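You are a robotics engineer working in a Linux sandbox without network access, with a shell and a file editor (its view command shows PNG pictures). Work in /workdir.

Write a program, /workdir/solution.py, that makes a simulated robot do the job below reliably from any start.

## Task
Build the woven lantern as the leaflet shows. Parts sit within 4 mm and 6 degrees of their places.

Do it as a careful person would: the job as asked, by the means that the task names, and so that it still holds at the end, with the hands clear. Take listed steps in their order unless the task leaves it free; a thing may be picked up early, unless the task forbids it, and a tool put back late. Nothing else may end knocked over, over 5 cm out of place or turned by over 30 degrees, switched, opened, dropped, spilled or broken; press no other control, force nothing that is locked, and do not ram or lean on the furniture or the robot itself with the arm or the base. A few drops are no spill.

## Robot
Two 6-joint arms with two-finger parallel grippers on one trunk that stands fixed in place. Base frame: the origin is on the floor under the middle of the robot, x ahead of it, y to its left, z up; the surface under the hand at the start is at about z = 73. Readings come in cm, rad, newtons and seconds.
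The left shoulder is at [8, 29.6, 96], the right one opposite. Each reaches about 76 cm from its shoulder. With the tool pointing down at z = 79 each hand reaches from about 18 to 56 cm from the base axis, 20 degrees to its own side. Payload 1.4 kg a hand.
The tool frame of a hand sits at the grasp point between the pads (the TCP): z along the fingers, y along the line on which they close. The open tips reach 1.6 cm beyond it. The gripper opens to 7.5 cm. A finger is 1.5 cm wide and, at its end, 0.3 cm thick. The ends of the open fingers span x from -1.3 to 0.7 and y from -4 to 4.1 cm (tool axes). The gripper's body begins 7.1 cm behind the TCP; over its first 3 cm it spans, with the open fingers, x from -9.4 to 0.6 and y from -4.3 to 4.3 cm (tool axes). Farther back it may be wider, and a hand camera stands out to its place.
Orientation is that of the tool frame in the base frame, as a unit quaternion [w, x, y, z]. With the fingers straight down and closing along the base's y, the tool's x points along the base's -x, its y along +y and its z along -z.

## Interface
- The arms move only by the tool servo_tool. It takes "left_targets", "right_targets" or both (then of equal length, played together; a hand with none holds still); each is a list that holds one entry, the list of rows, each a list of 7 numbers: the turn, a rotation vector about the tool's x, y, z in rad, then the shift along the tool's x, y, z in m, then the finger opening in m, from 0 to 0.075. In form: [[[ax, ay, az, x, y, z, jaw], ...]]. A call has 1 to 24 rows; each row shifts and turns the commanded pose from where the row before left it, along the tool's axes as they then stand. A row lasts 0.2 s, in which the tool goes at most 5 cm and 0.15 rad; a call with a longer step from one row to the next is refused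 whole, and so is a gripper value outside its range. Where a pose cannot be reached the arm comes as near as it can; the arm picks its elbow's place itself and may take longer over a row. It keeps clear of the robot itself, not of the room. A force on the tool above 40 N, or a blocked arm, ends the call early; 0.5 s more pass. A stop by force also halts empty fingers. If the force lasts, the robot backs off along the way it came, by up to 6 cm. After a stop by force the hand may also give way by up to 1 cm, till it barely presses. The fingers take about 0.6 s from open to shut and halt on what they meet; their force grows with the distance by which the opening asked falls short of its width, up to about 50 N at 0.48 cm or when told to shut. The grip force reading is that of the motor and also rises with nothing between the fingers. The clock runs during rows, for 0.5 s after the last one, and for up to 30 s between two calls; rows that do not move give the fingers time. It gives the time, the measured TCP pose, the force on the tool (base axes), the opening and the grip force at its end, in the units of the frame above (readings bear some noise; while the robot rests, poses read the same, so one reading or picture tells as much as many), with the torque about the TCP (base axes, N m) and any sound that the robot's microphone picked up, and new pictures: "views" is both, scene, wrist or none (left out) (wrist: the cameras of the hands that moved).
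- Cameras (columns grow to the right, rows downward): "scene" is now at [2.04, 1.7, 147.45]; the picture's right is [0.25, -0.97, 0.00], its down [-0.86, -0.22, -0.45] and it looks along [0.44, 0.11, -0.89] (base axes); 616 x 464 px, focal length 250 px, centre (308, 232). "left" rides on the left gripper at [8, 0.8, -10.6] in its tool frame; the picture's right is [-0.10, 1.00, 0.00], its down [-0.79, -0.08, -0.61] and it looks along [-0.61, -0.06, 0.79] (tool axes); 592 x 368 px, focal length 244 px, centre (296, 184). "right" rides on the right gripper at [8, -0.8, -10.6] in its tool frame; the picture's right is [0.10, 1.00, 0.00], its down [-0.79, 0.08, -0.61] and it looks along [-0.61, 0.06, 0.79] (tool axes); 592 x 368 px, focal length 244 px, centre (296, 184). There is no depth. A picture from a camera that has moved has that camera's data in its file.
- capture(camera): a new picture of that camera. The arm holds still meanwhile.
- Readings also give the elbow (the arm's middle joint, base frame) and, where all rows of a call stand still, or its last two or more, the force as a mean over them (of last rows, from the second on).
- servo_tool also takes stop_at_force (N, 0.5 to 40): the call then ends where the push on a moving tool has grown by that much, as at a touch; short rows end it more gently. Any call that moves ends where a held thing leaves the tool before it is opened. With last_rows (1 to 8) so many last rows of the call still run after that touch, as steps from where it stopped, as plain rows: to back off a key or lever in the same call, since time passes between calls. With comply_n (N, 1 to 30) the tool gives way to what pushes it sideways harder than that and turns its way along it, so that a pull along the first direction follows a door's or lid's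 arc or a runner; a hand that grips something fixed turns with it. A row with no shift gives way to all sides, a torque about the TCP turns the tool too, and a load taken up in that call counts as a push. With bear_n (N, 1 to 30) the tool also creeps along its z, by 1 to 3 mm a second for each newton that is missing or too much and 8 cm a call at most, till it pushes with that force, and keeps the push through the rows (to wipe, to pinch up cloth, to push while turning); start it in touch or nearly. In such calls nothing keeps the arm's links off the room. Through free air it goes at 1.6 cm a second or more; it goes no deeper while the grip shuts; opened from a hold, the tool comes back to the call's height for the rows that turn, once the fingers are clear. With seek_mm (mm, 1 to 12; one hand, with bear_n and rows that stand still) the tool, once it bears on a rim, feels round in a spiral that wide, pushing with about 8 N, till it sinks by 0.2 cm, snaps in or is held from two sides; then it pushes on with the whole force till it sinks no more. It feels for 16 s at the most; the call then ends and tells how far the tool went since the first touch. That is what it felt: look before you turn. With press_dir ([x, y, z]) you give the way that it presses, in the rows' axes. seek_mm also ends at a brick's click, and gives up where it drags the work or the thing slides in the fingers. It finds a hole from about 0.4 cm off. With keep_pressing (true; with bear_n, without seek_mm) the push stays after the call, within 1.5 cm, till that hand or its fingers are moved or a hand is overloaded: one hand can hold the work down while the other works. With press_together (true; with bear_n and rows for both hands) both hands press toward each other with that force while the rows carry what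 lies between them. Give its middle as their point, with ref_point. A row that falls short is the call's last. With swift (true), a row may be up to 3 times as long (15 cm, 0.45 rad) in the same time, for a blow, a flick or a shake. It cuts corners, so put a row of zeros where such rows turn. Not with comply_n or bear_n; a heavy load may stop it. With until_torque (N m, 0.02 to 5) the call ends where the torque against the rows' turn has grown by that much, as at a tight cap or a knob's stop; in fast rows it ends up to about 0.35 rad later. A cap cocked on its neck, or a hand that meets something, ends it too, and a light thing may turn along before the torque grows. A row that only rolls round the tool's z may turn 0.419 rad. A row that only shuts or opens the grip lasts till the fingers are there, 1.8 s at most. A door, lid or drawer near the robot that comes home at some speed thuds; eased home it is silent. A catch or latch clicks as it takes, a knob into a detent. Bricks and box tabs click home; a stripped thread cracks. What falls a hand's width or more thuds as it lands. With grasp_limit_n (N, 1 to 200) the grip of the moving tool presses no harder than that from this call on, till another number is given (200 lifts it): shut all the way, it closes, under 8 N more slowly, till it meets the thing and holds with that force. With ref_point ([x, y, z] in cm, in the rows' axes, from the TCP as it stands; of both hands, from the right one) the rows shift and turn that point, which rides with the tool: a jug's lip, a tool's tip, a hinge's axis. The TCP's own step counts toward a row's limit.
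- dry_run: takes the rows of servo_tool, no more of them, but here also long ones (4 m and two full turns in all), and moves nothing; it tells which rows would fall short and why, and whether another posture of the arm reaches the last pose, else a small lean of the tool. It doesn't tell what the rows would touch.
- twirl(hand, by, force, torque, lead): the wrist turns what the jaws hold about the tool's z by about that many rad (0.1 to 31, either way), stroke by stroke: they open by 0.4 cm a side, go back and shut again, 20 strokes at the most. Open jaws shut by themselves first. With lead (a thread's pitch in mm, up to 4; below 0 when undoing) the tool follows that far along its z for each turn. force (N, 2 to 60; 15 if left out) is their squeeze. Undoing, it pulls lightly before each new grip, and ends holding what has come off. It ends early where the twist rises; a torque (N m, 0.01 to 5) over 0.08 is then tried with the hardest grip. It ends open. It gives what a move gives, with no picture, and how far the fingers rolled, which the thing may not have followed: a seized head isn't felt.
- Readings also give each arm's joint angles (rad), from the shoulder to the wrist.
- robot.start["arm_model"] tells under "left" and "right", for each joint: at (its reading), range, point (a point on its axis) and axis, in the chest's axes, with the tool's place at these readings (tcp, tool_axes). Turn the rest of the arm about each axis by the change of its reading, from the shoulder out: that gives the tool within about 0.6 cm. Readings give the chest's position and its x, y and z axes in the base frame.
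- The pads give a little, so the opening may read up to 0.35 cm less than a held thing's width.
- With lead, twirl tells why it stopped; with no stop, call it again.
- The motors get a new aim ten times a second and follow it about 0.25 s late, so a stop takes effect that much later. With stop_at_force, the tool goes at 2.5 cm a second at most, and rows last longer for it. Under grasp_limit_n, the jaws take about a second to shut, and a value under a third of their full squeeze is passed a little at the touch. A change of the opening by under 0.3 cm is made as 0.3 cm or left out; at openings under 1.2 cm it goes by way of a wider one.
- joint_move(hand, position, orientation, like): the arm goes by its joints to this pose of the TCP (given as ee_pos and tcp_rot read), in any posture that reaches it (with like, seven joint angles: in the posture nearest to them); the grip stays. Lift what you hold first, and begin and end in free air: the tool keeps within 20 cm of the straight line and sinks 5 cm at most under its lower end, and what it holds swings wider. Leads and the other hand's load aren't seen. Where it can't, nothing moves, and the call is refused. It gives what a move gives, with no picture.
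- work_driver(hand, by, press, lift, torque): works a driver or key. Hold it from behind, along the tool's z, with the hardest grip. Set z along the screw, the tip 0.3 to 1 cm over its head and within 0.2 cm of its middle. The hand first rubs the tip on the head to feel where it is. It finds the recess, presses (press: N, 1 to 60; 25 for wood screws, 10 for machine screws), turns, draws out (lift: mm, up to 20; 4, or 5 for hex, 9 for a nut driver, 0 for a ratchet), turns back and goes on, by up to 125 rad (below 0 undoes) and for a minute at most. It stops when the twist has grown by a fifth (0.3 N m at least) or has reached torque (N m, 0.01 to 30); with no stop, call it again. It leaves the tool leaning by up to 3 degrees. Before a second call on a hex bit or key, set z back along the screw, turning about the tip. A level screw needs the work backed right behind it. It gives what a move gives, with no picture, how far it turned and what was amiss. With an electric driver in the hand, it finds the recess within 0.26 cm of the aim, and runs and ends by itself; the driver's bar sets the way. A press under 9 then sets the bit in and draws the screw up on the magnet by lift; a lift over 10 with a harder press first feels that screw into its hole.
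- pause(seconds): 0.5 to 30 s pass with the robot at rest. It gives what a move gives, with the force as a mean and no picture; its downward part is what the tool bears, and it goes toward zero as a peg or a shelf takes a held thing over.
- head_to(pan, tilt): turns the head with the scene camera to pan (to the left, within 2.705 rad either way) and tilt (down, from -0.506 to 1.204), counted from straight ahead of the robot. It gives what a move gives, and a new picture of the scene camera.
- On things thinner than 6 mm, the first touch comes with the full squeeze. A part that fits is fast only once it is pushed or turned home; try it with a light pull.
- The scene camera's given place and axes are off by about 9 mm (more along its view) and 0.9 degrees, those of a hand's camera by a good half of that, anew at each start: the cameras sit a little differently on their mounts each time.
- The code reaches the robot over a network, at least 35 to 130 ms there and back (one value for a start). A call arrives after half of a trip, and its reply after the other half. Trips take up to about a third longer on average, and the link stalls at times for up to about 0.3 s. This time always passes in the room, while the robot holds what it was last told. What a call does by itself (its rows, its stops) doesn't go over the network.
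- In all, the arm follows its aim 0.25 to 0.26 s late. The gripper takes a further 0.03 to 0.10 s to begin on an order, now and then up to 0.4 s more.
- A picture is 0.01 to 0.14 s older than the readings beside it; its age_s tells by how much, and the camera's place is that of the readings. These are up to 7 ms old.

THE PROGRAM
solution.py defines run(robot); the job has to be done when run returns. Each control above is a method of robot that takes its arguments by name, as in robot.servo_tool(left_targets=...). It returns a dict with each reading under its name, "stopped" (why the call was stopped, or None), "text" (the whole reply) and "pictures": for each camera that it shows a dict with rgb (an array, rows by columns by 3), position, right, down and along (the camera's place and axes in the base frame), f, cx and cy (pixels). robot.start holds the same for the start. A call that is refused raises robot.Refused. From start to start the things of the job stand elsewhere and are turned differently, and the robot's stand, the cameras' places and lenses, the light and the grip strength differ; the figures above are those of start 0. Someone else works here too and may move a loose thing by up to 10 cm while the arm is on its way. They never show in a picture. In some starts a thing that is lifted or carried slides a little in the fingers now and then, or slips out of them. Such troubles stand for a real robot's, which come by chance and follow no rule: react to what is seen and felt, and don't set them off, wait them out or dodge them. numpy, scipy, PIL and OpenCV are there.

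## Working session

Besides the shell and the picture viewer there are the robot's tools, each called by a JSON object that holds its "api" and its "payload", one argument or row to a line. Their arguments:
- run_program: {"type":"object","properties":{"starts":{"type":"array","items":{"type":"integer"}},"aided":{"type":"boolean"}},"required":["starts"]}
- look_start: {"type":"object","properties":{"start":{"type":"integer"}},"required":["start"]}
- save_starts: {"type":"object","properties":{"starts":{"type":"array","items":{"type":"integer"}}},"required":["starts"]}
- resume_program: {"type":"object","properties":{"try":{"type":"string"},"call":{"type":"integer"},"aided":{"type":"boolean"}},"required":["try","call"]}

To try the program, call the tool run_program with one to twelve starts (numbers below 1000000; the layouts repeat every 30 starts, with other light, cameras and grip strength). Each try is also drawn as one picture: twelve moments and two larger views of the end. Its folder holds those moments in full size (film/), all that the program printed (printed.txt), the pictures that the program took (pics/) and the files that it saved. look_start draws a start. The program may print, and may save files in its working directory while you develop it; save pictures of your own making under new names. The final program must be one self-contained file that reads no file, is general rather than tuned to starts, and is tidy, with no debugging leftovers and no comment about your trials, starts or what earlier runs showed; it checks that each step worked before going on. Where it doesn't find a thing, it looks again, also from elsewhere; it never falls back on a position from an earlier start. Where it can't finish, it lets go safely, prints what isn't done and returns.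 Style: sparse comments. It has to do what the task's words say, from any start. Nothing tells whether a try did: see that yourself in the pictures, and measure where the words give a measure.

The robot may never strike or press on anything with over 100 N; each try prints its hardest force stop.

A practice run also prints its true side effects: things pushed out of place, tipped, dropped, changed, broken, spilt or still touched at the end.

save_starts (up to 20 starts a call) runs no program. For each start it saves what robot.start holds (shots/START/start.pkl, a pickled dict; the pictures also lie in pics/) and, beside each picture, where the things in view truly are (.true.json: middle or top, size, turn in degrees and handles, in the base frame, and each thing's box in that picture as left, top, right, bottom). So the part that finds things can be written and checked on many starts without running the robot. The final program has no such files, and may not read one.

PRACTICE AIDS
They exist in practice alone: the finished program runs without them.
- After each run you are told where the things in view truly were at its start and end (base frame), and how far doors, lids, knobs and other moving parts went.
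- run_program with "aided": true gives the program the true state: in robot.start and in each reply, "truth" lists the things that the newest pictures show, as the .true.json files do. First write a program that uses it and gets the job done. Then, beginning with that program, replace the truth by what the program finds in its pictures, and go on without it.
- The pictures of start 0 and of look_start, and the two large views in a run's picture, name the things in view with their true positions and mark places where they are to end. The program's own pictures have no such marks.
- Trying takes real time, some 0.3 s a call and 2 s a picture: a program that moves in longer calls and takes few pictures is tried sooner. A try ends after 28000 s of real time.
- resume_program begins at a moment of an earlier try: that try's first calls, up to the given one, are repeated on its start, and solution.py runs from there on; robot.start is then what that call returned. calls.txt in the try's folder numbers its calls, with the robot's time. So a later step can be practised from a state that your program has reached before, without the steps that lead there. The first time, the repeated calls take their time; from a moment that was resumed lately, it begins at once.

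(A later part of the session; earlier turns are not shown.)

```bash
cd /workdir && cat src/h_parts.py src/i_job.py
```

```text
def grip_on(name, yaw, tilt, side):
    """The tool's pose in a part's frame: across the candle, spread in the crown's hole, or on a band's wall."""
    shape, R = SHAPES[name], attitude(yaw, tilt)
    if name == "candle":
        return pose((shape.height - 1.5) * Z - R @ [-0.4, 0, 0.5], R)
    if name == "crown":
        return pose((shape.height - 1.1) * Z - R @ [0, 0, 1.6], R)
    R, z = turn(yaw * Z) @ turn(side * LEAN * X) @ attitude(0, tilt), shape.height - 0.9
    wall = z * Z + np.interp(z, *shape.profile.T[::-1]) * side * level(yaw + np.pi / 2)
    return pose(wall - R @ [-0.4, 0, 0.7], R)


def way_off(tool):
    """The shift that takes the tool off a part: up, or back along the fingers where they point at the trunk."""
    return 4.5 * (tool[:3, 2] / tool[2, 2] if tool[0, 2] < -0.3 else Z)


def jaws_for(name):
    """The openings for coming up to a part, for holding it and for letting it go."""
    return {"candle": (6.2, 0, 5.0), "crown": (0.6, 3.2, 0.6)}.get(name, (3.0, 0, 1.4))


def grips_for(name):
    """(cost, tilt, side) of the grips that hold a part well."""
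    tilts = [20, 10, 30, 0, 40] if name == "crown" else [20, 10, 30, 0, 40, 50, -12, -25, -38]
    rate = 0.03 if name == "crown" else 0.01
    return [(rate * abs(tilt - 20), np.radians(tilt), side) for tilt in tilts for side in ((1,) if name in ("candle", "crown") else (1, -1))]


class Parts:
    """The steps that pick up the round parts and put them on the foot. The right hand only brings them nearer."""

    def seat(self, name):
        height = 0 if name == "candle" else 0.2 + 2.9 * STACK.index(name)
        return pose(self.foot[:3, 3] + height * Z)

    def lantern(self):
        return ["foot", "ring", *self.placed, *(("rib", hole) for hole in self.holes)]

    def pick_plan(self, hand, name, T, grips):
        """The tool's pose for picking up a part that lies at T, and its clearance."""
        bearing, options = hand.arm.bearing(T[:3, 3]), []
        for (cost, tilt, side), yaw in itertools.product(grips, np.radians(np.arange(-100, 101, 12.5))):
            tool = T @ grip_on(name, bearing + yaw, tilt, side)
            options.append((cost + 0.4 * abs(yaw), [tool, shifted(tool, way_off(tool))], tool))
        return hand.choose(options, 1.3, [name, "table", "arm"], jaws_for(name)[0], NO_BALLS)

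    def slide(self, tool):
        """How far above its seat a band has to be let go, so that the hand keeps clear of the ribs."""
        balls, heights = moved(hand_balls(1.4), tool), np.arange(17, 0.1, -0.2)
        balls = balls[np.linalg.norm(balls[:, :2] - self.foot[:2, 3], axis=1) < 7 + balls[:, 3]]
        P = balls[:, :3] + heights[:, None, None] * Z
        room = np.min([(self.solids["rib", hole](P) - balls[:, 3]).min(1) for hole in self.holes], 0)
        return heights[np.minimum.accumulate(room) > 0.3].min(initial=17)

    def put_plan(self, name, held):
        """The part's poses over the lantern and where it is let go, and the clearance."""
        hand, seat, options = self.left, self.seat(name), []
        facing = heading(inv(held)[:3, 1]) - np.pi / 2
        hover = (RING_TOP + 1.4 if name == "candle" else 92.8) - seat[2, 3]
        for yaw in np.radians(np.arange(-90, 91, 7.5)):
            T = seat @ pose(R=turn((hand.arm.bearing(seat[:3, 3]) + yaw - facing) * Z))
            slide = self.slide(T @ inv(held)) if "band" in name else 0.15 * (name == "crown")
            poses = shifted(T, hover * Z), shifted(T, slide * Z)
            options.append((0.4 * abs(yaw) + 0.25 * slide, [P @ inv(held) for P in poses], poses))
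        return hand.choose(options, 1.3, self.lantern() + ["arm"], jaws_for(name)[2], NO_BALLS)

    def fitting_grips(self, name):
        """The grips with which the left hand can put a part in its place, with the cost of doing so."""
        fitting = []
        for cost, tilt, side in grips_for(name):
            if name == "candle" and tilt < 0:
                continue
            held = inv(grip_on(name, 0, tilt, side))
            poses, room = self.put_plan(name, held)
            spare = self.put_plan(name, held @ pose(-Z, turn(0.05 * Y)))[1] if room > 0.8 else 0
            if spare > 0.5:
                fitting.append((cost + 0.25 * (poses[1][2, 3] - self.seat(name)[2, 3]), tilt, side))
        return fitting

    def carrier(self, name, fitting):
        """Which hand takes a part, the tool's pose for it, and whether it can go on to the lantern."""
        tool, room = self.pick_plan(self.left, name, self.at[name], fitting)
        if room > 0.8:
            return self.left, tool, True
        plans = [(hand, *self.pick_plan(hand, name, self.at[name], grips_for(name))) for hand in self.hands]
        hand, other_tool, other_room = max(plans, key=lambda plan: min(plan[2], 1.3) - 0.01 * np.linalg.norm(plan[0].arm.point[0] - self.at[name][:3, 3]))
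        if room > max(other_room - 0.2, 0.2):
            return self.left, tool, True
        if other_room < 0.1:
            raise Trouble(f"the {name} is out of reach")
        return hand, other_tool, False

    def fetch(self, name):
        """Ends with the part in the left hand; one that lies awkwardly is first set down nearer."""
        if name not in self.at:
            self.survey(name)
        fitting = self.fitting_grips(name)
        for _ in range(4):
            hand = self.carrier(name, fitting)[0]
            self.ready(hand)
            self.locate(hand, name)
            chosen, tool, onward = self.carrier(name, fitting)
            self.ready(chosen)
            self.pick(chosen, name, tool)
            if onward:
                return
            self.set_down(chosen, fitting)
        raise Trouble(f"the {name} cannot be brought in reach")

    def pick(self, hand, name, tool):
        wide, tight, _ = jaws_for(name)
        hand.go(shifted(tool, way_off(tool)), jaw=wide, rest=1, picture=True)
        T, score = find_part(hand.view(NO_BALLS), SHAPES[name], self.at[name], 2)
        self.note("pick", hand.side, name, offset(self.at[name], T)[3:], round(score, 2), np.degrees(heading(tool[:3, 1]) - np.pi / 2), np.degrees(np.arcsin(-tool[2, 0])))
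        if score < 0.48:
            raise Trouble(f"the {name} is not under the hand")
        tool = shifted(tool, offset(self.at[name], T)[3:])
        if np.linalg.norm(offset(hand.T, tool)[3:5]) > 0.4:
            hand.glide(shifted(tool, 0.85 * way_off(tool)), step=1.5)
        hand.glide(tool, step=1.5)
        hand.settle(tool, 0.2)
        hand.grip(tight)
        hand.hold(name, inv(hand.T) @ T)
        hand.check_hold()
        del self.at[name]
        self.furnish()
        hand.rise(way_off(tool), rest=1, picture=True)
        self.see_load(hand)

    def see_load(self, hand):
        view = hand.view(NO_BALLS)
        view.T = hand.mount
        held, quality = find_held_part(view, SHAPES[hand.holds], hand.held)
        self.note("held", hand.holds, hand.gap, offset(hand.held, held), round(quality, 2))
        if quality > 0.3:
            hand.hold(hand.holds, held)

    def free_spots(self, hand, radius):
        """Bare places on the table, the handiest first."""
        spots = spots_in(24, 52, -28, 60, 3)
        solids = [drum(T[:3, 3], SHAPES[name].radius, 80) for name, T in self.at.items()]
        solids += [self.solids[name] for name in ("foot", "block", "leaflet")]
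        spots = spots[np.min([solid(spots + Z) for solid in solids], 0) > radius + 2.5]
        far = lambda hand: np.linalg.norm(spots[:, :2] - hand.arm.point[0, :2], axis=1)
        return spots[np.argsort(np.abs(far(self.left) - 40) + np.maximum(far(hand) - 45, 0) + 0.5 * np.abs(spots[:, 0] - 32))]

    def set_down(self, hand, fitting=None):
        """Sets a part on the table, where the left hand can take it with a fitting grip."""
        name, facing = hand.holds, heading(inv(hand.held)[:3, 1]) - np.pi / 2
        for spot in self.free_spots(hand, SHAPES[name].radius)[:40]:
            options = []
            for yaw in np.radians(np.arange(-90, 91, 15)):
                tool = pose(spot + 0.25 * Z, turn((hand.arm.bearing(spot) + yaw - facing) * Z)) @ inv(hand.held)
                options.append((0.4 * abs(yaw), [tool, shifted(tool, 4.5 * Z)], tool))
            tool, room = hand.choose(options, 1.5, ["table"], jaws_for(name)[2], NO_BALLS)
            if room > 1 and (not fitting or self.pick_plan(self.left, name, pose(spot), fitting)[1] > 1.2):
                break
        else:
            raise Trouble(f"there is no place to set the {name} down")
        self.note("set down", hand.side, name, spot)
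        hand.go(shifted(tool, 4.5 * Z), rest=1, picture=True)
        place = tool @ hand.held
        self.see_load(hand)
        tool = place @ inv(hand.held)
        hand.glide(tool, step=1.2)
        hand.settle(tool, 0.2, hand.held[:3, 3])
        hand.let_go(jaws_for(name)[2])
        hand.rise(4.5 * Z)
        self.at[name] = pose(spot)
        self.furnish()

    def lay_down_rib(self, hand):
        options = []
        for spot, yaw, lean in itertools.product(self.free_spots(hand, 6)[:40:5], np.arange(0, 6.2, 0.8), (1.5, 1, 0.5, 0)):
            for spin in np.arange(4) * np.pi / 2:
                tool = pose(spot + Z, turn(lean * level(yaw)) @ turn(spin * Z)) @ inv(hand.held)
                options.append((-0.5 * lean, [tool], tool))
        tool, room = hand.choose(options, 0.5)
        if room < 0.2:
            raise Trouble("there is no place to lay the rib down")
        hand.go(tool)
        hand.let_go(3)
        hand.rise(4 * Z)

    def hover(self, name):
        """Brings the load over its place and sees how it lies in the fingers; returns where it is let go."""
        hand = self.left
        self.ready(hand)
        for move in (hand.go, hand.glide):
            poses, room = self.put_plan(name, hand.held)
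            if room < 0.2:
                raise Trouble(f"the {name} lies badly in the fingers")
            before = hand.held
            move(poses[0] @ inv(hand.held), rest=1, picture=True)
            self.see_load(hand)
            if np.linalg.norm(offset(before, hand.held) * [7, 7, 7, 1, 1, 1]) < 0.5:
                break
        return poses[1]

    def add_candle(self):
        hand = self.left
        self.fetch("candle")
        seat = self.hover("candle")
        for attempt in range(6):
            view = hand.view(moved([[0, 0, z, 2.0] for z in (0.5, 2, 3.5, 5)], hand.T @ hand.held))
            foot, _, quality = fit_outline([view], self.foot, foot_outline, (8, 5, 3, 2), [0.01] * 3 + [0.5] * 3)
            self.note("ring", offset(self.foot, foot), round(quality, 2))
            if quality < 0.4:
                raise Trouble("the foot is not in its place")
            mouth = apply(foot, (RING_TOP - FOOT_TOP) * Z) + 0.04 * max(attempt - 1, 0) * level(2.4 * attempt)
            at = lambda height: pose(mouth + height * Z, seat[:3, :3]) @ inv(hand.held)
            if self.insert(at, mouth, Z, 1.4) > 0.65:
                break
            hand.glide(at(1.4), step=0.7, rest=1, picture=True)
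            self.see_load(hand)
        else:
            raise Trouble("the candle does not go into the ring")
        hand.let_go(jaws_for("candle")[2])
        hand.rise(5.5 * Z, rest=1, picture=True)
        elsewhere = (self.look_at(hand, mouth, yaw, 0.3, 18, ["ring"]) and self.candle_stands() for yaw in (0.7, -0.7))
        if not self.candle_stands() and not any(elsewhere):
            raise Trouble("the candle does not stand in the ring")
        self.placed.append("candle")
        self.furnish()

    def candle_stands(self):
        outline, spread = SHAPES["candle"].outline, [1e-3] * 3 + [0.05] * 3
        T, _, quality = fit_outline([self.left.view(NO_BALLS)], self.seat("candle"), outline, (6, 4, 3), spread)
        self.note("candle", offset(self.seat("candle"), T)[3:], round(quality, 2))
        return quality > 0.4 and np.linalg.norm(offset(self.seat("candle"), T)) < 0.7

    def add_ring(self, name):
        """Lowers a band or the crown over the ribs as far as the hand can follow, and lets it go."""
        hand = self.left
        if name not in self.placed and name not in self.at:
            self.placed += [name] * (name in self.stack_offsets([name]))
        if name not in self.placed:
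            self.fetch(name)
            low = self.hover(name)
            self.note("slide", name, round(low[2, 3] - self.seat(name)[2, 3], 1))
            hand.glide(low @ inv(hand.held), step=1.5)
            hand.settle(low @ inv(hand.held), 0.1, hand.held[:3, 3], 6)
            self.note("off", apply(hand.T, hand.held[:3, 3]) - low[:3, 3])
            hand.let_go(jaws_for(name)[2])
            hand.rise((93.5 - low[2, 3]) * Z)
            self.placed.append(name)
        self.furnish()
        self.true_up()

    def stack_offsets(self, names):
        """How far each of these parts lies off the lantern's middle, if it is seen at the height of its seat."""
        views, offsets = self.lantern_views(), {}
        for name in names:
            others = [self.solids[other] for other in self.lantern() if other != name]
            off, quality = find_stacked_part(views, SHAPES[name], self.seat(name), others)
            self.note("   stack", name, off[:2], round(quality, 2))
            if quality > 0.3:
                offsets[name] = off * [1, 1, 0]
        return offsets

    def true_up(self):
        """Pushes what has landed off the middle to its place, from the bottom up. The ribs centre the lowest band."""
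        pushed, way, deeper = None, None, 0
        for _ in range(8):
            offsets = self.stack_offsets(self.placed[1:])
            if self.placed[-1] not in offsets:
                raise Trouble(f"the {self.placed.pop()} is not on its seat")
            for name, off in offsets.items():
                size = np.linalg.norm(off)
                if name != STACK[0] and size > (0.23 if name == self.placed[-1] else 0.28):
                    again = name == pushed and unit(off) @ way > 0.7
                    pushed, way, deeper = name, unit(off), deeper + 0.6 * size if again else 0.15
                    if self.push(name, way, deeper):
                        break
                    if size > 0.38:
                        raise Trouble(f"the {name} lies off the middle, out of the fingers' reach")
            else:
                return
        raise Trouble("the bands do not stay in the middle")

    def push_options(self, name, way):
        """Poses in which the tips of the shut fingers just touch a seated part, from about this side."""
        seat, balls, bearing = self.seat(name), hand_balls(0), self.left.arm.bearing(self.foot[:3, 3])
        tips, shape = balls[balls[:, 2] > 1], SHAPES[name]
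        asides, yaws = np.arange(-1.05, 1.1, 0.35), np.arange(-1.6, 1.7, 0.4)
        for aside, yaw, tilt, lean in itertools.product(asides, yaws, (0, 0.4, 0.8), (0, 0.3, 0.6)):
            out = level(heading(way) + aside)
            R = turn(lean * np.cross(Z, out)) @ attitude(bearing + yaw, tilt)
            tip = tips[np.argmin(tips[:, :3] @ R.T @ out)]
            reach = np.interp(1.2, *shape.profile.T[::-1]) + shape.skin + tip[3]
            T = pose(seat[:3, 3] + 1.2 * Z + reach * out - R @ tip[:3], R)
            gaps = self.solids[name](apply(T, balls[:, :3])) - balls[:, 3]
            if gaps[balls[:, 2] < 0].min() > 0.25:
                T = shifted(T, -gaps.min() * out)
                yield 0.45 * abs(aside) + 0.1 * (abs(yaw) + tilt + abs(lean - 0.3)), [T, shifted(T, 2.2 * out)], (T, out, tip[:3])

    def push(self, name, way, deeper):
        hand = self.left
        choice, room = hand.choose(self.push_options(name, way), 0.8, [name], 0)
        self.note("push", name, way[:2], round(deeper, 2), round(room, 2))
        if room < 0.4:
            return False
        T, out, tip = choice
        T = shifted(T, -deeper * out)
        hand.go(shifted(T, 2.2 * out), margin=1.5, jaw=0)
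        hand.glide(shifted(T, 0.9 * out), step=1)
        hand.shove(T, tip, -out)
        hand.glide(shifted(T, 2.2 * out), step=1)
        return True


class Job(Sighting, Ribs, Parts):
    def __init__(self, robot):
        self.robot = robot
        self.solids = {"things": box(pose([60, 0, 80]), [45, 70, 12]), "leaflet": box(pose([70, 20, 85]), [15, 40, 15])}
        self.hands = self.left, self.right = Hand(robot, "left", self.solids), Hand(robot, "right", self.solids)
        self.left.other, self.right.other = self.right, self.left
        self.at, self.slots, self.holes, self.placed = {}, set(range(8)), {}, []
        self.good_grip = True

    def build(self):
        self.attempt(self.get_bearings)
        self.attempt(self.add_candle)
        while len(self.holes) < 8:
            self.attempt(self.add_rib)
        for name in STACK[:-1]:
            self.attempt(self.add_ring, name)
        self.attempt(self.true_ribs)
        self.attempt(self.add_ring, "crown")

    def attempt(self, step, *args):
        for left in range(5, -1, -1):
            try:
                if left < 5:
                    self.recover()
                return step(*args)
            except (Trouble, self.robot.Refused) as trouble:
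                self.note("TROUBLE", step.__name__, trouble)
                if not left:
                    raise Trouble(str(trouble)) from None

    def recover(self):
        """Backs off, and finds out anew where everything is."""
        for hand in self.hands:
            hand.rise(4 * Z)
        if self.left.calibrated:
            for hand in self.hands:
                if hand.holds in SHAPES:
                    self.set_down(hand)
            self.survey()
            self.refind_foot()

    def withdraw(self):
        for hand in self.hands:
            try:
                hand.rise(4 * Z)
                if hand.holds:
                    (self.lay_down_rib if hand.holds == "rib" else self.set_down)(hand)
                hand.park()
            except (Trouble, self.robot.Refused) as trouble:
                print(f"The {hand.side} hand could not be drawn back: {trouble}.")


def run(robot):
    job = Job(robot)
    try:
        job.build()
        print("The lantern is built.")
    except Trouble as trouble:
        missing = [name for name in ["candle"] + STACK if name not in job.placed]
        print(f"Not finished: {trouble}. Ribs missing: {8 - len(job.holes)}; parts missing: {', '.join(missing) or 'none'}.")
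    job.withdraw()
```

```bash
cd /workdir && cat src/f_calib.py src/c_view.py
```

```text
class Sighting:
    """The steps that tell where the things and the hands truly are."""

    def furnish(self):
        """Builds the room's solids from what is known."""
        self.solids.clear()
        self.solids["table"] = lambda P: P[..., 2] - TABLE
        self.solids["sill"] = lambda P: 82 - P[..., 0]
        self.solids["leaflet"] = leaflet_solid(self.leaflet)
        self.solids["foot"] = drum(self.foot[:3, 3], FOOT_R, FOOT_TOP + 0.2)
        self.solids["ring"] = drum(self.foot[:3, 3], 2.4, RING_TOP + 5.7 * ("candle" in self.placed))
        self.solids["block"] = box(self.rack @ pose(-2.5 * Z), RACK_PLATE + 2.5 * Z)
        self.solids.update({("rack", slot): rib_solid(self.racked(slot)) for slot in self.slots})
        self.solids.update({("rib", hole): rib_solid(self.planted(hole)) for hole in self.holes})
        self.solids.update({name: SHAPES[name].solid(self.seat(name)) for name in self.placed})
        self.solids.update({name: SHAPES[name].solid(T) for name, T in self.at.items()})

    def scene_views(self):
        for hand in self.hands:
            hand.park()
        for pan, tilt in ((0.25, 1.0), (0, 1.1), (0.5, 0.9)):
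            picture = self.robot.head_to(pan=pan, tilt=tilt)["pictures"]["scene"]
            yield View(picture, shifted(View(picture).T, self.scene_error))

    def table_views(self, hidden=NO_BALLS):
        """The hands' pictures from all over the table, each with the spot that it is aimed at; the middle first."""
        for spot in sorted(spots_in(22, 60, -30, 62, 18), key=lambda spot: np.linalg.norm(spot[:2] - [38, 10])):
            hand = self.left if spot[1] > -20 else self.right
            self.ready(hand)
            if self.look_at(hand, spot, 0, 0.1, 22):
                yield hand.view(hidden), spot

    def get_bearings(self):
        """Finds everything with the scene camera, then calibrates the left hand on the foot and the rack."""
        self.scene_error = np.zeros(3)
        for view in self.scene_views():
            found, rack, leaflet = search_table(view, SHAPES), search_rack(view), search_leaflet(view)
            if "foot" in found and rack is not None and leaflet is not None:
                break
        else:
            raise Trouble("the foot, the rack or the leaflet is not to be seen")
        self.foot, self.rack, self.leaflet = shifted(found.pop("foot"), (FOOT_TOP - TABLE) * Z), rack, leaflet
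        self.at, seen = found, self.foot
        self.furnish()
        self.foot, self.rack = self.calibrate_hand(self.left, [
            (self.foot, find_foot, ((0, 0, 17), (0.7, 0.35, 14), (0, 0.6, 16), (-0.7, 0.35, 14))),
            (self.rack, find_rack, ((0, 0.3, 20), (0.5, 0.6, 19)))], [0.02, 1, 1])
        self.scene_error = offset(seen, self.foot)[3:]
        self.note("bearings", self.foot[:3, 3], self.rack[:3, 3], self.scene_error, list(found))
        self.leaflet = shifted(leaflet, self.scene_error)
        self.at = {name: shifted(T, self.scene_error) for name, T in found.items()}
        self.furnish()

    def ready(self, hand):
        """Makes way for this hand, and calibrates it on the rack before its first use."""
        hand.other.park()
        if not hand.calibrated:
            views = (0, 0.15, 22), (0.7, 0.45, 19), (0, 0.7, 20), (-0.7, 0.45, 19)
            self.calibrate_hand(hand, [(self.rack, find_rack, views)], [0.002, 0.05, 0.05])

    def calibrate_hand(self, hand, marks, doubt):
        """Looks at marks, given as (pose, finder, views), from several sides; returns their poses."""
        fingers = fit_fingers(View(self.robot.start["pictures"][hand.side], hand.nominal_mount), hand.first_gap)
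        hand.mount, sightings, poses = inv(fingers[0]) @ hand.nominal_mount, [], [mark[0] for mark in marks]
        for mark, (_, find, views) in enumerate(marks):
            for yaw, tilt, distance in views:
                if self.look_at(hand, poses[mark][:3, 3], yaw, tilt, distance):
                    view = hand.view()
                    T, information, quality = find(view, poses[mark])
                    self.note("sight", hand.side, mark, offset(poses[mark], T), quality)
                    if quality > 0.5:
                        sightings.append((mark, hand.read, view.T, T, information))
                        hand.mount, poses, misfit = calibrate(hand.arm, hand.nominal_mount, fingers, sightings, poses, doubt)
            if 2 * sum(sighting[0] == mark for sighting in sightings) < len(views):
                raise Trouble("the hand's camera does not find the foot or the rack")
        self.note("zero", np.degrees(hand.arm.zero), hand.arm.shift, misfit)
        if misfit > 2.5:
            raise Trouble("the sightings do not agree")
        hand.calibrated = True
        return poses

    def lookout(self, hand, spot, yaw, tilt, distance, ignore=()):
        """Angles from which the hand's camera sees the spot well, as near as may be to the pose asked."""
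        changes = np.mgrid[-1.6:1.61:0.4, -0.8:0.81:0.2, 0:13:4].reshape(3, -1).T
        screens = [solid for name, solid in self.solids.items() if name not in ignore and name[0] not in ("rib", "rack")]
        for swing, more, farther in changes[np.argsort(np.abs(changes) @ [1.1, 1.3, 0.07], kind="stable")]:
            R = attitude(hand.arm.bearing(spot) + yaw + swing, tilt + more)
            T = pose(spot - R @ [-2, 0, distance + farther], R)
            sight = line(spot + 2 * Z, (T @ hand.mount)[:3, 3], 1.0)[4:]
            if min(solid(sight).min() for solid in screens) > 1 and PLATE(sight).min() > 3:
                q = hand.arm.ik(T)
                if q is not None and hand.clearance(q, jaw=7.5) > (2 if hand.calibrated else 4):
                    return q
        return None

    def look_at(self, hand, *where):
        q = self.lookout(hand, *where)
        if q is not None:
            hand.travel(q, 1.8 if hand.calibrated else 3.5, jaw=None if hand.holds else 7.5, rest=1, picture=True)
        return q is not None

    def locate(self, hand, name):
        """Takes a close look at a loose part."""
        for yaw in (0, 0.7):
            if self.look_at(hand, self.at[name][:3, 3], yaw, 0.3, 13, [name]):
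                T, score = find_part(hand.view(NO_BALLS), SHAPES[name], self.at[name], 4)
                self.note("locate", hand.side, name, offset(self.at[name], T)[3:], score)
                if score > 0.5:
                    self.at[name] = T
                    return self.furnish()
        del self.at[name]
        self.furnish()
        raise Trouble(f"the {name} is not where it was seen")

    def survey(self, name=None):
        """Looks for all loose parts anew, and for the named one from other places too."""
        names = [other for other in list(SHAPES)[1:] if other not in self.placed]
        for view in itertools.chain(self.scene_views(), (view for view, _ in self.table_views())):
            found = search_table(view, names)
            self.at.update({n: T for n, T in found.items() if self.solids["foot"](T[:3, 3]) > 0})
            self.furnish()
            self.note("survey", {n: T[:2, 3] for n, T in found.items()})
            if name is None or name in self.at:
                return
            names = [name]
        raise Trouble(f"the {name} is nowhere to be seen")

    def lantern_views(self):
        """Pictures of the lantern from two sides, set right by the foot's rim."""
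        hand, where = self.left, (0.3, 25, self.lantern())
        self.ready(hand)
        views = [hand.view(NO_BALLS) for yaw in (0.8, -0.8) if self.look_at(hand, self.foot[:3, 3], yaw, *where)]
        foot, quality = anchor(views, self.foot, [self.solids[name] for name in self.placed])
        self.note("anchor", offset(self.foot, foot)[3:5], round(quality, 2))
        if len(views) < 2 or quality < 0.2:
            raise Trouble("the foot is not in its place")
        self.foot = foot
        self.furnish()
        return views

    def apex_view(self):
        """A picture from the point that the ribs lean toward."""
        hand, options = self.left, []
        self.ready(hand)
        for z, yaw, tilt in itertools.product((105, 107, 109), np.arange(-2.25, 2.3, 0.25), (-0.35, -0.5)):
            R = attitude(hand.arm.bearing(self.foot[:3, 3]) + yaw, tilt)
            T = pose([*self.foot[:2, 3], z] - R @ hand.mount[:3, 3], R)
            options.append((0.1 * abs(yaw) + 0.02 * (z - 105), [T], T))
        T, room = hand.choose(options, 1.8, jaw=7.5)
        if room < 1:
            raise Trouble("the lantern cannot be seen from above")
        hand.go(T, margin=1.5, jaw=7.5, rest=1, picture=True)
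        return hand.view()

    def refind_foot(self):
        """Looks for the foot round its last place. Once a band hides its holes, only its rim is to be trusted."""
        self.ready(self.left)
        bare = len(self.placed) < 2
        for yaw in (0, 0.7, -0.7):
            if self.look_at(self.left, self.foot[:3, 3], yaw, 0.3, 20, self.lantern()):
                T, _, quality = find_foot(self.left.view(), self.foot, 11)
                self.note("foot", offset(self.foot, turned_like(T, self.foot)), quality)
                if quality > (0.4 if bare else 0.2):
                    facing = turned_like(T, self.foot) if bare else self.foot
                    self.foot = pose([*T[:2, 3], FOOT_TOP], turn(heading(facing[:3, 0]) * Z))
                    self.furnish()
                    return self.count_ribs() if bare else self.lantern_views()
        raise Trouble("the foot is not to be seen")


def table_colour(picture):
    rgb = picture["rgb"].astype(float)
    greenness = rgb[..., 1] - rgb[..., ::2].max(2)
    return rgb[greenness >= 0.6 * np.percentile(greenness, 97)].mean(0) + 1


class View:
    """A picture together with the pose of the camera that took it. What lies behind the hidden balls is unknown."""

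    def __init__(self, picture, T=None, table=None, hidden=()):
        self.rgb = picture["rgb"].astype(np.float32)
        self.f, self.centre = picture["f"], np.array([picture["cx"], picture["cy"]]) - 0.5
        axes = np.stack([picture["right"], picture["down"], picture["along"]], 1)
        self.T = pose(picture["position"], turn(turn_of(axes))) if T is None else T
        table = table_colour(picture) if table is None else table
        mask = np.zeros(self.rgb.shape[:2], np.uint8)
        for ball in hidden:
            depth = (ball[:3] - self.eye) @ self.T[:3, 2]
            if depth > 2 * ball[3]:
                cv2.circle(mask, self.pixel(ball[:3]).round().astype(int).tolist(), int(self.f * ball[3] / depth) + 4, 1, -1)
        self.rgb[mask > 0] = np.nan
        self.red = self.rgb[..., 0]
        self.green = self.rgb[..., 1] - self.red
        self.cane = self.rgb[..., 1] - 1.08 * table[1] / table[2] * self.rgb[..., 2]
        self.tint = np.log((self.rgb + 5) / (table + 5))
        warm, dark = (self.tint[..., 0] - self.tint[..., 1] - 0.04) / 0.1, (-self.tint[..., 1] - 0.4) / 0.25
        self.thing = np.clip(np.maximum(warm, dark), 0, 1)

    @property
    def eye(self):
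        return self.T[:3, 3]

    def pixel(self, P):
        p = (P - self.eye) @ self.T[:3, :3]
        return self.centre + self.f * p[..., :2] / np.maximum(p[..., 2:], 1e-3)

    def ray(self, u):
        u = (np.asarray(u) - self.centre) / self.f
        return unit(np.concatenate([u, np.ones(u.shape[:-1] + (1,))], -1) @ self.T[:3, :3].T)

    def on_level(self, u, z):
        ray = self.ray(u)
        return self.eye + ray * (z - self.eye[2]) / ray[..., 2:]

    def look(self, image, P):
        return sample(image, self.pixel(P))


def sample(image, u):
    if image.ndim == 3:
        return np.stack([sample(image[..., k], u) for k in range(3)], -1)
    return ndimage.map_coordinates(image, [u[..., 1], u[..., 0]], order=1, cval=np.nan)


def find_edges(image, u, normal, reach):
    """How far along each normal the image rises most steeply, and by how much; in colour, any change counts."""
    steps = np.arange(-reach - 1, reach + 1.01, 0.25)
    profile = sample(image, u[:, None] + steps[:, None] * normal[:, None])
    rise = np.nan_to_num(profile[:, 6:] - profile[:, :-6])
    rise = rise if image.ndim == 2 else np.linalg.norm(rise, axis=-1)
    best, near = rise.argmax(1), np.arange(-6, 7)
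    height = rise.max(1)
    window = np.take_along_axis(rise, np.clip(best[:, None] + near, 0, rise.shape[1] - 1), 1)
    weight = np.maximum(window - height[:, None] / 2, 0)
    return steps[best + 3] + 0.25 * (weight @ near) / (weight.sum(1) + 1e-9), height


def fit_outline(views, T, outline, reaches, spread, pivot=np.zeros(3)):
    """Moves a model from pose T until its outline lies on the pictures' edges.

    outline(view, eye, reach) yields (image, least rise, points, tangents, directions of the rise) in the
    model's frame; spread is how far it may turn about its pivot and shift. Returns the pose, its information
    matrix and the share of outline points that found their edge.
    """
    T = T @ pose(pivot)
    first, prior = T, np.diag(1 / np.square(spread))

    def edges(view, reach):
        for image, least, P, along, rising in outline(view, apply(inv(T), view.eye) + pivot, reach):
            P = P - pivot
            u = view.pixel(apply(T, P))
            normal = unit(view.pixel(apply(T, P + 0.01 * along)) - u + 1e-12)[:, ::-1] * [1, -1]
            normal *= np.sign(np.sum(normal * (view.pixel(apply(T, P + 0.01 * rising)) - u), 1))[:, None]
            shift, rise = find_edges(image, u, normal, reach)
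            yield np.c_[P, u + shift[:, None] * normal, normal, rise > least][np.isfinite(sample(view.red, u))]

    def misses(view, found):
        P, edge, normal, _ = np.split(found[found[:, 7] > 0], [3, 5, 7], 1)
        world = apply(T, P)
        u, depth = view.pixel(world), (world - view.eye) @ view.T[:3, 2]
        slope = np.c_[view.f * normal, -np.sum(normal * (u - view.centre), 1)] / depth[:, None] @ view.T[:3, :3].T
        return np.c_[np.cross(world - T[:3, 3], slope), slope, np.sum((edge - u) * normal, 1)]

    for reach in reaches:
        found = [np.vstack([np.zeros((0, 8)), *edges(view, reach)]) for view in views]
        for _ in range(4):
            rows = np.vstack(list(map(misses, views, found)))
            J, miss = rows[:, :6], rows[:, 6]
            weight = 4 / (1 + (miss / (0.25 * reach)) ** 2)
            information = J.T @ (J * weight[:, None])
            T = nudged(T, np.linalg.solve(information + prior, J.T @ (weight * miss) - prior @ offset(first, T)))
    return T @ pose(-pivot), information, np.sum(np.abs(miss) < max(1, reach / 2)) / max(sum(map(len, found)), 20)


def rim(centre, radius, n):
    """Points, tangents and outward directions of a level circle."""
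    out = around(n)
    return centre + radius * out, np.cross(Z, out), out


def fit_fingers(view, gap):
    """The tool's pose, and its information matrix, from the outline of the open fingers.

    The view's pose is that of the camera in the tool frame, as it is read.
    """
    image, curves = np.log(view.rgb.max(2) + 10), []
    for s in (-1, 1):
        z = np.linspace(1, -4.2, 24)
        curves.append((np.c_[FINGER_FRONT + 0 * z, s * (gap / 2 + np.interp(z, FINGER_Z, FINGER_THICK)), z], s * Y))
        z = np.linspace(1, -2.8, 16)
        x = np.interp(z, [-3, -2, -1, 0, 0.5, 1], [-3.72, -3.09, -2.45, -1.8, -1.36, -0.89])
        curves.append((np.c_[x, s * gap / 2 + 0 * z, z], -s * Y))
        curves.append((np.array([[FINGER_FRONT, s * (gap / 2 + y), 1.22] for y in (0.1, 0.15, 0.2)]), X + Z))
    P = np.vstack([c for c, _ in curves])
    along = np.vstack([np.gradient(c, axis=0) for c, _ in curves])
    out = np.vstack([unit(d) + 0 * c for c, d in curves])
    grid = np.mgrid[-1.2:1.21:0.15, -1.2:1.21:0.15, -1.8:1.81:0.3].reshape(3, -1).T @ view.T[:3, :3].T
    soft, moved = cv2.GaussianBlur(image, (0, 0), 1.5), P + grid[:, None]
    contrast = view.look(soft, moved + 0.17 * out) - view.look(soft, moved - 0.17 * out)
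    guess = grid[np.nansum(np.clip(contrast, -0.6, 0.6), 1).argmax()]
    outline = lambda *_: [(image, 0.2, P, along, out)]
    return fit_outline([view], pose(guess), outline, (6, 4, 3, 2, 2), [0.007] * 3 + [0.6] * 3)


def foot_rim(view, eye, reach):
    P, along, out = rim(np.zeros(3), FOOT_R, 96)
    P[out @ eye > FOOT_R, 2] = TABLE - FOOT_TOP
    yield view.green, 15, P, along, out


def foot_outline(view, eye, reach):
    yield from foot_rim(view, eye, reach)
    for hole in HOLE_CIRCLE * around(8):
        yield (view.red, 25, *rim(hole, HOLE_R, 16))


def find_foot(view, near, reach=5):
    """The foot's pose (origin on its top, x toward a hole), the information matrix and the fit's quality."""
    grid = np.mgrid[-reach:reach:0.25, -reach:reach:0.25].reshape(2, -1).T
    spots = np.c_[grid + near[:2, 3], np.full(len(grid), FOOT_TOP)][:, None]
    brown = np.clip(-view.green / 20, -1, 1)
    contrast = view.look(brown, spots + 7.4 * around(48)) - view.look(brown, spots + 8.6 * around(48))
    T = pose(spots[np.nansum(contrast, 1).argmax(), 0])
    T = fit_outline([view], T, foot_rim, (9, 6), [0.03] * 3 + [2] * 3)[0]
    yaws = np.radians(np.arange(0, 45, 1.0))
    holes = HOLE_CIRCLE * level(yaws[:, None] + np.arange(8) * np.pi / 4)
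    darkness = np.nanmean(view.look(cv2.GaussianBlur(view.red, (0, 0), 2), apply(T, holes)), 1)
    T = T @ pose(R=turn(yaws[np.nan_to_num(darkness, nan=255).argmin()] * Z))
    return fit_outline([view], T, foot_outline, (4, 3, 2, 2), [0.1] * 3 + [2] * 3)


def rack_outline(view, eye, reach):
    for out in around(4):
        u = np.linspace(-0.92, 0.92, 24)[:, None]
        along, outward = np.cross(Z, out) + 0 * u, out + 0 * u
        top, plate = (out + u * along) * RACK_BLOCK, (out + u * along) * RACK_PLATE
        facing = out @ (eye - out * RACK_PLATE)
        if facing > 2:
            yield view.red, 20, top, along, -outward
            yield view.green, 15, plate + (TABLE - RACK_TOP) * Z, along, outward
        elif -facing > eye[2] * (out @ (out * (RACK_PLATE - RACK_BLOCK))) / 2.5:
            yield view.green, 15, top, along, outward
        elif facing < 0:
            yield view.green, 15, plate + (TABLE + 0.6 - RACK_TOP) * Z, along, outward


def find_rack(view, near, reach=5):
    """The rack's pose (origin in the middle of its top), the information matrix and the fit's quality."""
    grid = np.mgrid[-reach:reach:0.25, -reach:reach:0.25, 0:1].reshape(3, -1).T[:, None]
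    wood, scores, guesses = np.clip(-view.green / 20, -1, 1) + view.red / 128, [], []
    images, _, P, _, rising = zip(*rack_outline(view, apply(inv(near), view.eye), 0))
    inward = np.vstack([d if image is view.red else -d for image, d in zip(images, rising)])
    for yaw in np.linspace(-0.12, 0.12, 7):
        guesses.append(near @ pose(R=turn(yaw * Z)))
        inside, outside = (view.look(wood, grid + apply(guesses[-1], np.vstack(P) + d * inward)) for d in (0.4, -0.4))
        scores.append(np.nansum(inside - outside, 1))
    i, j = np.unravel_index(np.argmax(scores), np.shape(scores))
    T = fit_outline([view], shifted(guesses[i], grid[j, 0]), rack_outline, (7, 5), [0.03] * 3 + [2] * 3)[0]
    return fit_outline([view], T, rack_outline, (4, 3, 2, 2), [0.1] * 3 + [2] * 3)


def turned_like(T, other):
    """The foot's pose T, with its holes numbered as in the other pose."""
    eighths = np.round(offset(T, other)[2] / (np.pi / 4))
    return T @ pose(R=turn(eighths * np.pi / 4 * Z))


def whitener(information, jitter):
    covariance = np.linalg.inv(information + 1e-6 * np.eye(6)) + np.diag(np.square(jitter))
    return np.linalg.cholesky(np.linalg.inv(covariance)).T


def calibrate(arm, mount, fingers, sightings, marks, doubt):
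    """Fits the joints' errors and the camera's mount to sightings of marks that stand on the table.

    Returns the mount, the marks' poses and the misfit.
    """
    spread = np.r_[[0.012] * 3, [0.05] * 3, [0.002] * 4, [0.007] * 3, [0.5] * 3, [1.5] * 3, doubt * len(marks)]
    seen_tool, finger_weights = fingers[0], whitener(fingers[1], [0.002] * 3 + [0.02] * 3)
    usual = np.mean([s[1] for s in sightings], 0)

    def unpack(x):
        arm.zero, arm.sag, arm.shift = x[:6], np.r_[0, x[6:10], 0], x[16:19]
        return nudged(mount, x[10:16]), [nudged(T, np.r_[0, 0, d, 0]) for T, d in zip(marks, x[19:].reshape(-1, 3))]

    def misses(x):
        camera, poses = unpack(x)
        out = [x / spread, finger_weights @ offset(seen_tool, mount @ inv(camera))]
        out.append((offset(arm.fk(usual), arm.fk(arm.true_angles(usual)))[3:] + arm.shift) / 0.3)
        for mark, read, believed, seen, information in sightings:
            expected = believed @ inv(arm.fk(arm.true_angles(read)) @ camera) @ poses[mark]
            out.append(whitener(information, [0.003] * 3 + [0.1] * 3) @ offset(turned_like(seen, expected), expected))
        return np.concatenate(out)

    fit = least_squares(misses, np.zeros(len(spread)), x_scale=spread, loss="soft_l1", f_scale=2, max_nfev=12)
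    return (*unpack(fit.x), np.sqrt(np.mean(fit.fun[len(spread) + 9:] ** 2)))
```

```bash
cd /workdir && cat src/e_hand.py src/a_geom.py src/d_room.py
```

```text
class Hand:
    """Moves one arm in true poses and keeps it clear of the room's solids."""

    def __init__(self, robot, side, solids):
        self.robot, self.side, self.solids = robot, side, solids
        self.arm, self.as_read = Arm(robot.start, side), Arm(robot.start, side)
        self.take(robot.start)
        self.aim, self.jaw, self.first_gap = self.read, 7.5, self.gap
        self.table = table_colour(robot.start["pictures"][side])
        self.nominal_mount = inv(self.arm.fk(self.read)) @ View(robot.start["pictures"][side]).T
        self.mount, self.other, self.calibrated = self.nominal_mount, None, False
        self.hold(None, None)

    def hold(self, name, held):
        """Notes what is in the fingers, and its pose in the tool frame."""
        self.holds, self.held = name, held
        self.load = NO_BALLS if name is None else rib_balls(held) if name == "rib" else SHAPES[name].balls(held)

    def check_hold(self):
        if self.holds and abs(self.gap - self.jaw) < 0.25:
            name = self.holds
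            self.hold(None, None)
            raise Trouble(f"the {name} is not in the fingers")

    def take(self, reply):
        self.reply = reply
        self.read = np.array(reply[self.side + "_joint angles"])[JOINTS]
        self.gap = reply[self.side + "_finger_gap"]
        self.force = np.array(reply[self.side + "_contact_force"])

    @property
    def q(self):
        return self.arm.true_angles(self.read)

    @property
    def T(self):
        return self.arm.fk(self.q)

    def clearance(self, q, ignore=(), jaw=None, load=None):
        riders = np.vstack([hand_balls(self.gap if jaw is None else jaw), self.load if load is None else load])
        P, radii = self.arm.balls(q, riders)
        solids = [solid for name, solid in self.solids.items() if name not in ignore]
        if "arm" not in ignore:
            solids.append(cloud(*self.other.arm.balls(self.other.q, np.vstack([COARSE_HAND, self.other.load[::3]]))))
        room = np.min([(solid(P) - radii).min(-1) for solid in solids], 0)
        return np.minimum(room, self.from_body(q, riders))

    def from_body(self, q, riders):
        """How far the hand is from the trunk and the upper arm, less what the robot itself keeps clear."""
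        T, joints, _ = self.as_read.skeleton(q - self.arm.zero)
        P, joints = apply(T, riders[:, :3]), joints[..., None, :]
        shoulder = rod(self.arm.point[0] - 6 * Z, self.arm.point[0] + 3 * Z, 3.8)
        upper_arm = rod(joints[..., 1, :, :], joints[..., 2, :, :], 3.8)
        return np.min([(part(P) - riders[:, 3]).min(-1) for part in (PLATE, MAST, shoulder, upper_arm)], 0) - 1.7

    def play(self, aims, jaw=None, step=4.5, rest=0, picture=False, **options):
        """Runs through commanded joint angles. The jaws close at the outset, but open only at the end."""
        jaw = self.jaw if jaw is None else jaw
        rows, last, on_the_way, self.jaw = [], self.aim, min(jaw, self.jaw), jaw
        for aim in aims:
            aim = np.clip(aim, *(self.arm.range + [0.01, -0.01]).T)
            fine = self.arm.fk(np.linspace(last, aim, 9))
            sizes = np.linalg.norm([offset(a, b).reshape(2, 3) for a, b in zip(fine, fine[1:])], axis=2)
            poses = self.arm.fk(np.linspace(last, aim, int(8 * np.max(sizes / [min(0.135, step / 20), step])) + 2))
            rows += [offset(pose(), inv(a) @ b) * [1, 1, 1, 0.01, 0.01, 0.01] for a, b in zip(poses, poses[1:])]
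            last = aim
        rows = [[*map(float, row), on_the_way / 100] for row in rows]
        rows += [[0] * 6 + [jaw / 100]] * max(rest, 3 * (jaw > on_the_way))
        for i in range(0, len(rows), 24):
            views = "wrist" if picture and i + 24 >= len(rows) else "none"
            self.take(self.robot.servo_tool(**{self.side + "_targets": [rows[i:i + 24]]}, views=views, **options))
            self.aim = self.read
            self.check_hold()
            short = "out of reach" in self.reply["text"]
            if self.reply["stopped"] or short and np.abs((last - self.read) * LEVER).max() > 2:
                raise Trouble(f"the {self.side} arm was held up")
            self.aim = self.read if short else last

    def travel(self, q, margin=2.0, ignore=(), **options):
        """Goes to these angles round whatever stands in the way."""
        low, high = (self.arm.range + [0.15, -0.15]).T
        way = shortest_way(self.q, q, lambda q: self.clearance(q, ignore), margin, low, high)
        aims = [self.arm.read_angles(corner) for corner in way[1:]]
        self.play(np.repeat(aims, 2, axis=0), **options)

    def glide(self, goal, **options):
        """Goes straight to a pose."""
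        start, q, aims = self.T, self.q, []
        lead, way = self.aim - self.read, offset(start, goal)
        for u in line(0, 1, 1.5 / (np.linalg.norm(way * [20, 20, 20, 1, 1, 1]) + 0.1))[1:]:
            reached = self.arm.ik(nudged(start, u * way), q, -0.01)
            if reached is not None:
                q = reached
                aims.append(self.arm.read_angles(q) + lead * (1 - u))
        if reached is None:
            raise Trouble("a pose is out of reach")
        self.play(aims, **options)

    def nudge(self, move, **options):
        """Moves the command by a small turn about the TCP and a shift."""
        T, P, A = self.arm.skeleton(self.q)
        J = np.r_[A.T, np.cross(A, T[:3, 3] - P).T] * [[20], [20], [20], [1], [1], [1]]
        dq = np.linalg.solve(J.T @ J + 0.5 * np.eye(6), J.T @ (move * [20, 20, 20, 1, 1, 1]))
        self.play([self.aim + dq], **options)

    def correction(self, goal, point):
        """The step that brings a point of the tool to its place in the goal; its attitude matters less."""
        T = self.T
        spin = offset(T, goal)[:3]
        spin *= max(0, 1 - 0.006 / (np.linalg.norm(spin) + 1e-9))
        return np.r_[spin, apply(goal, point) - apply(T, point) - np.cross(spin, T[:3, :3] @ point)]

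    def settle(self, goal, within=0.2, point=np.zeros(3), tries=4):
        for _ in range(tries):
            if np.linalg.norm(apply(goal, point) - apply(self.T, point)) < within:
                break
            self.nudge(0.8 * self.correction(goal, point))

    def shove(self, goal, point, way):
        """Brings a point of the tool up to its place in the goal, in ever shorter steps along this way."""
        for _ in range(7):
            left = (apply(goal, point) - apply(self.T, point)) @ way
            if left < 0.07:
                break
            self.nudge(0.6 * (self.correction(shifted(goal, -left * way), point) + np.r_[0, 0, 0, left * way]))

    def judge(self, poses, ignore=(), jaw=None, load=None):
        """The least clearance over these poses, from the joints' ends too, or None if one is out of reach."""
        qs = [None]
        for T in poses:
            qs.append(self.arm.ik(T, qs[-1]))
            if qs[-1] is None:
                return None
        qs = np.array(qs[1:])
        return min(self.clearance(qs, ignore, jaw, load).min(), 12 * np.abs((qs - self.arm.zero)[..., None] - self.arm.range).min())

    def choose(self, options, enough, ignore=(), jaw=None, load=None):
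        """From (cost, poses, result) options, the result with the best clearance less cost, and that clearance."""
        best = -np.inf, None, -np.inf
        for cost, poses, result in sorted(options, key=lambda option: option[0]):
            if enough - cost <= best[0]:
                break
            room = self.judge(poses, ignore, jaw, load)
            if room is not None and min(room, enough) - cost > best[0]:
                best = min(room, enough) - cost, result, room
        return best[1:]

    def go(self, goal, **options):
        q = self.arm.ik(goal)
        if q is None:
            raise Trouble("a pose is out of reach")
        self.travel(q, **options)

    def grip(self, jaw, force=200):
        self.play([], jaw, rest=3, grasp_limit_n=force)

    def let_go(self, jaw):
        self.hold(None, None)
        self.grip(jaw)

    def rise(self, shift, **options):
        """Backs off by a shift; the hand swings outward at the end of its reach, and gives way to the trunk."""
        axis, own = np.cross(level(self.arm.bearing(self.T[:3, 3])), Z), hand_balls(self.gap)
        for ahead, swing in itertools.product((0, 1, 2.5, 5), (0, 0.05, 0.1, 0.2, 0.3)):
            goal = nudged(self.T, np.r_[swing * axis, shift + ahead * X])
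            q = self.arm.ik(goal, self.q, 0.03)
            if q is not None and self.from_body(q, own) > 0.1:
                return self.glide(goal, step=1.5, **options)

    def park(self):
        if np.abs(self.read - PARKED).max() > 0.1:
            self.travel(self.arm.true_angles(PARKED))

    def view(self, hidden=None):
        """The newest picture; with hidden balls given, the robot is masked as well."""
        pictures = self.reply["pictures"]
        if self.side not in pictures:
            pictures = self.robot.capture(camera=self.side)["pictures"]
        hidden = () if hidden is None else np.vstack([hidden, PLATE_EDGE, moved(hand_balls(self.gap), self.T)])
        return View(pictures[self.side], self.T @ self.mount, self.table, hidden)


PARKED = np.array([-1.4, 0.02, 1.68, 1.4, 1.57, 0])
NO_BALLS = np.zeros((0, 4))
PLATE, MAST = box(pose([0, 0, 83]), [15.2, 42.2, 2.5]), rod(85 * Z, 150 * Z, 4.5)
PLATE_EDGE = np.array([(x, y, 85, 1.5) for x in (15, 13, 11) for y in range(-42, 43)])
COARSE_HAND = np.array([(0, 0, -0.5, 2.5), (-3, 0, -4, 4), (-4.4, 0, -8, 6.8), (-4.4, 0, -15, 4), (7, 0, -12, 3.5)])


"""Builds the woven lantern. Lengths are in cm, poses are 4x4 matrices in the base frame."""
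import itertools

import cv2
import numpy as np
from scipy import ndimage
from scipy.optimize import least_squares, linear_sum_assignment
from scipy.sparse.csgraph import dijkstra
from scipy.spatial.transform import Rotation

TABLE = 73.0
FOOT_R, FOOT_TOP, RING_TOP = 8.0, 75.0, 76.1
HOLE_CIRCLE, HOLE_R, HOLE_DEPTH = 6.15, 0.49, 1.5
LEAN = np.radians(10)
RIB_R, RIB_LEN, RIB_TOP = 0.4, 18.1, 91.3
RACK_TOP, RACK_DEPTH = 76.45, 2.95
RACK_BLOCK, RACK_PLATE = np.array([4.34, 8.23, 0]), np.array([4.64, 9.52, 0])
RACK_HOLES = np.array([(x, y, 0) for x in (-2.5, 2.5) for y in (-6.3, -2.1, 2.1, 6.3)])
LEAFLET_UP = np.array([0.45, 0, 0.893])
X, Y, Z = np.eye(3)


class Trouble(Exception):
    """A step did not work."""


def unit(v):
    return v / np.linalg.norm(v, axis=-1, keepdims=True)


def turn(v):
    return Rotation.from_rotvec(v).as_matrix()


def turn_of(R):
    return Rotation.from_matrix(R).as_rotvec()


def pose(p=(0, 0, 0), R=np.eye(3)):
    T = np.eye(4)
    T[:3, :3], T[:3, 3] = R, p
    return T


def inv(T):
    return pose(-T[:3, :3].T @ T[:3, 3], T[:3, :3].T)


def apply(T, P):
    return np.asarray(P) @ np.swapaxes(T[..., :3, :3], -1, -2) + (T[..., None, :3, 3] if T.ndim > 2 else T[:3, 3])


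def nudged(T, v):
    """T turned about its own origin by v[:3] and shifted by v[3:], both along the outer axes."""
    return pose(T[:3, 3] + v[3:], turn(v[:3]) @ T[:3, :3])


def shifted(T, d):
    return pose(T[:3, 3] + d, T[:3, :3])


def offset(A, B):
    return np.r_[turn_of(B[:3, :3] @ A[:3, :3].T), B[:3, 3] - A[:3, 3]]


def level(angle):
    return np.stack([np.cos(angle), np.sin(angle), 0 * np.asarray(angle)], -1)


def around(n):
    return level(np.arange(n) * 2 * np.pi / n)


def heading(v):
    return np.arctan2(v[..., 1], v[..., 0])


def attitude(yaw, tilt):
    """Fingers down, then swung by tilt toward the direction yaw."""
    return turn(yaw * Z) @ turn(-tilt * Y) @ np.diag([-1.0, 1, -1])


def line(a, b, step):
    return np.linspace(a, b, int(np.linalg.norm(np.subtract(b, a)) / step) + 2)


def rod(a, b, radius):
    def distance(P):
        u = np.clip(np.sum((P - a) * (b - a), -1) / np.sum((b - a) ** 2, -1), 0, 1)
        return np.linalg.norm(P - a - u[..., None] * (b - a), axis=-1) - radius
    return distance


def beyond(d):
    return np.linalg.norm(np.maximum(d, 0), axis=-1) + np.minimum(d.max(-1), 0)


def box(T, half):
    return lambda P: beyond(np.abs(apply(inv(T), P)) - half)


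def drum(centre, radius, top):
    return lambda P: beyond(np.stack([np.linalg.norm(P[..., :2] - centre[:2], axis=-1) - radius, P[..., 2] - top], -1))


def leaflet_solid(T):
    board, stand = box(T @ pose([10, 0, 13]), [10.5, 21.5, 14]), T[:3, :3] @ np.cross(LEAFLET_UP, Y)
    return lambda P: np.maximum(board(P), (P - T[:3, 3]) @ stand - 0.5)


def cloud(centres, radii):
    def distance(P):
        squares = np.sum(P ** 2, -1)[..., None] - 2 * P @ centres.T + np.sum(centres ** 2, 1)
        return np.min(np.sqrt(np.maximum(squares, 0)) - radii, -1)
    return distance


def moved(balls, T):
    balls = np.asarray(balls)
    return np.c_[apply(T, balls[:, :3]), balls[:, 3]]


def rib_balls(rib):
    return np.c_[apply(rib, line(0 * Z, RIB_LEN * Z, 0.75)), np.full(26, RIB_R)]


def rib_solid(rib):
    return rod(rib[:3, 3], apply(rib, (RIB_LEN - RIB_R) * Z), RIB_R + 0.05)


def shortest_way(start, goal, clearance, margin, low, high):
    """Corners of a path in joint space that keeps the margin, but for its ends, where there may be less."""
    ends = np.array([start, goal])
    at_ends = clearance(ends)

    def free(q):
        from_ends = np.linalg.norm((q[:, None] - ends) * LEVER, axis=-1)
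        return clearance(q) >= np.minimum(margin, np.min(at_ends - 0.15 + 0.12 * from_ends, 1))

    def passable(a, b):
        steps = line(a * LEVER, b * LEVER, 1.0) / LEVER
        return free(steps[::5]).all() and free(steps).all()

    if passable(start, goal):
        return [start, goal]
    random, nodes, known = np.random.default_rng(0), ends, {(0, 1): False}
    for width in (6, 10, 14, 20, 26):
        along = np.clip(random.uniform(-0.25, 1.25, (90, 1)), 0, 1)
        new = np.clip(start + along * (goal - start) + random.normal(size=(90, 6)) * width / np.maximum(LEVER, 30), low, high)
        nodes = np.vstack([nodes, new[clearance(new) > margin]])
        cost = np.linalg.norm((nodes[:, None] - nodes) * LEVER, axis=-1) + 4
        for (i, j), good in known.items():
            cost[i, j] = cost[j, i] = cost[i, j] * good
        for _ in range(250):
            before = dijkstra(cost, indices=1, return_predecessors=True)[1]
            if before[0] < 0:
                break
            way = [0]
            while way[-1] != 1:
                way.append(before[way[-1]])
            for i, j in map(sorted, zip(way, way[1:])):
                if (i, j) not in known:
                    known[i, j] = passable(nodes[i], nodes[j])
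                if not known[i, j]:
                    cost[i, j] = cost[j, i] = 0
                    break
            else:
                return list(nodes[way])
    raise Trouble("there is no free way for the arm")
```

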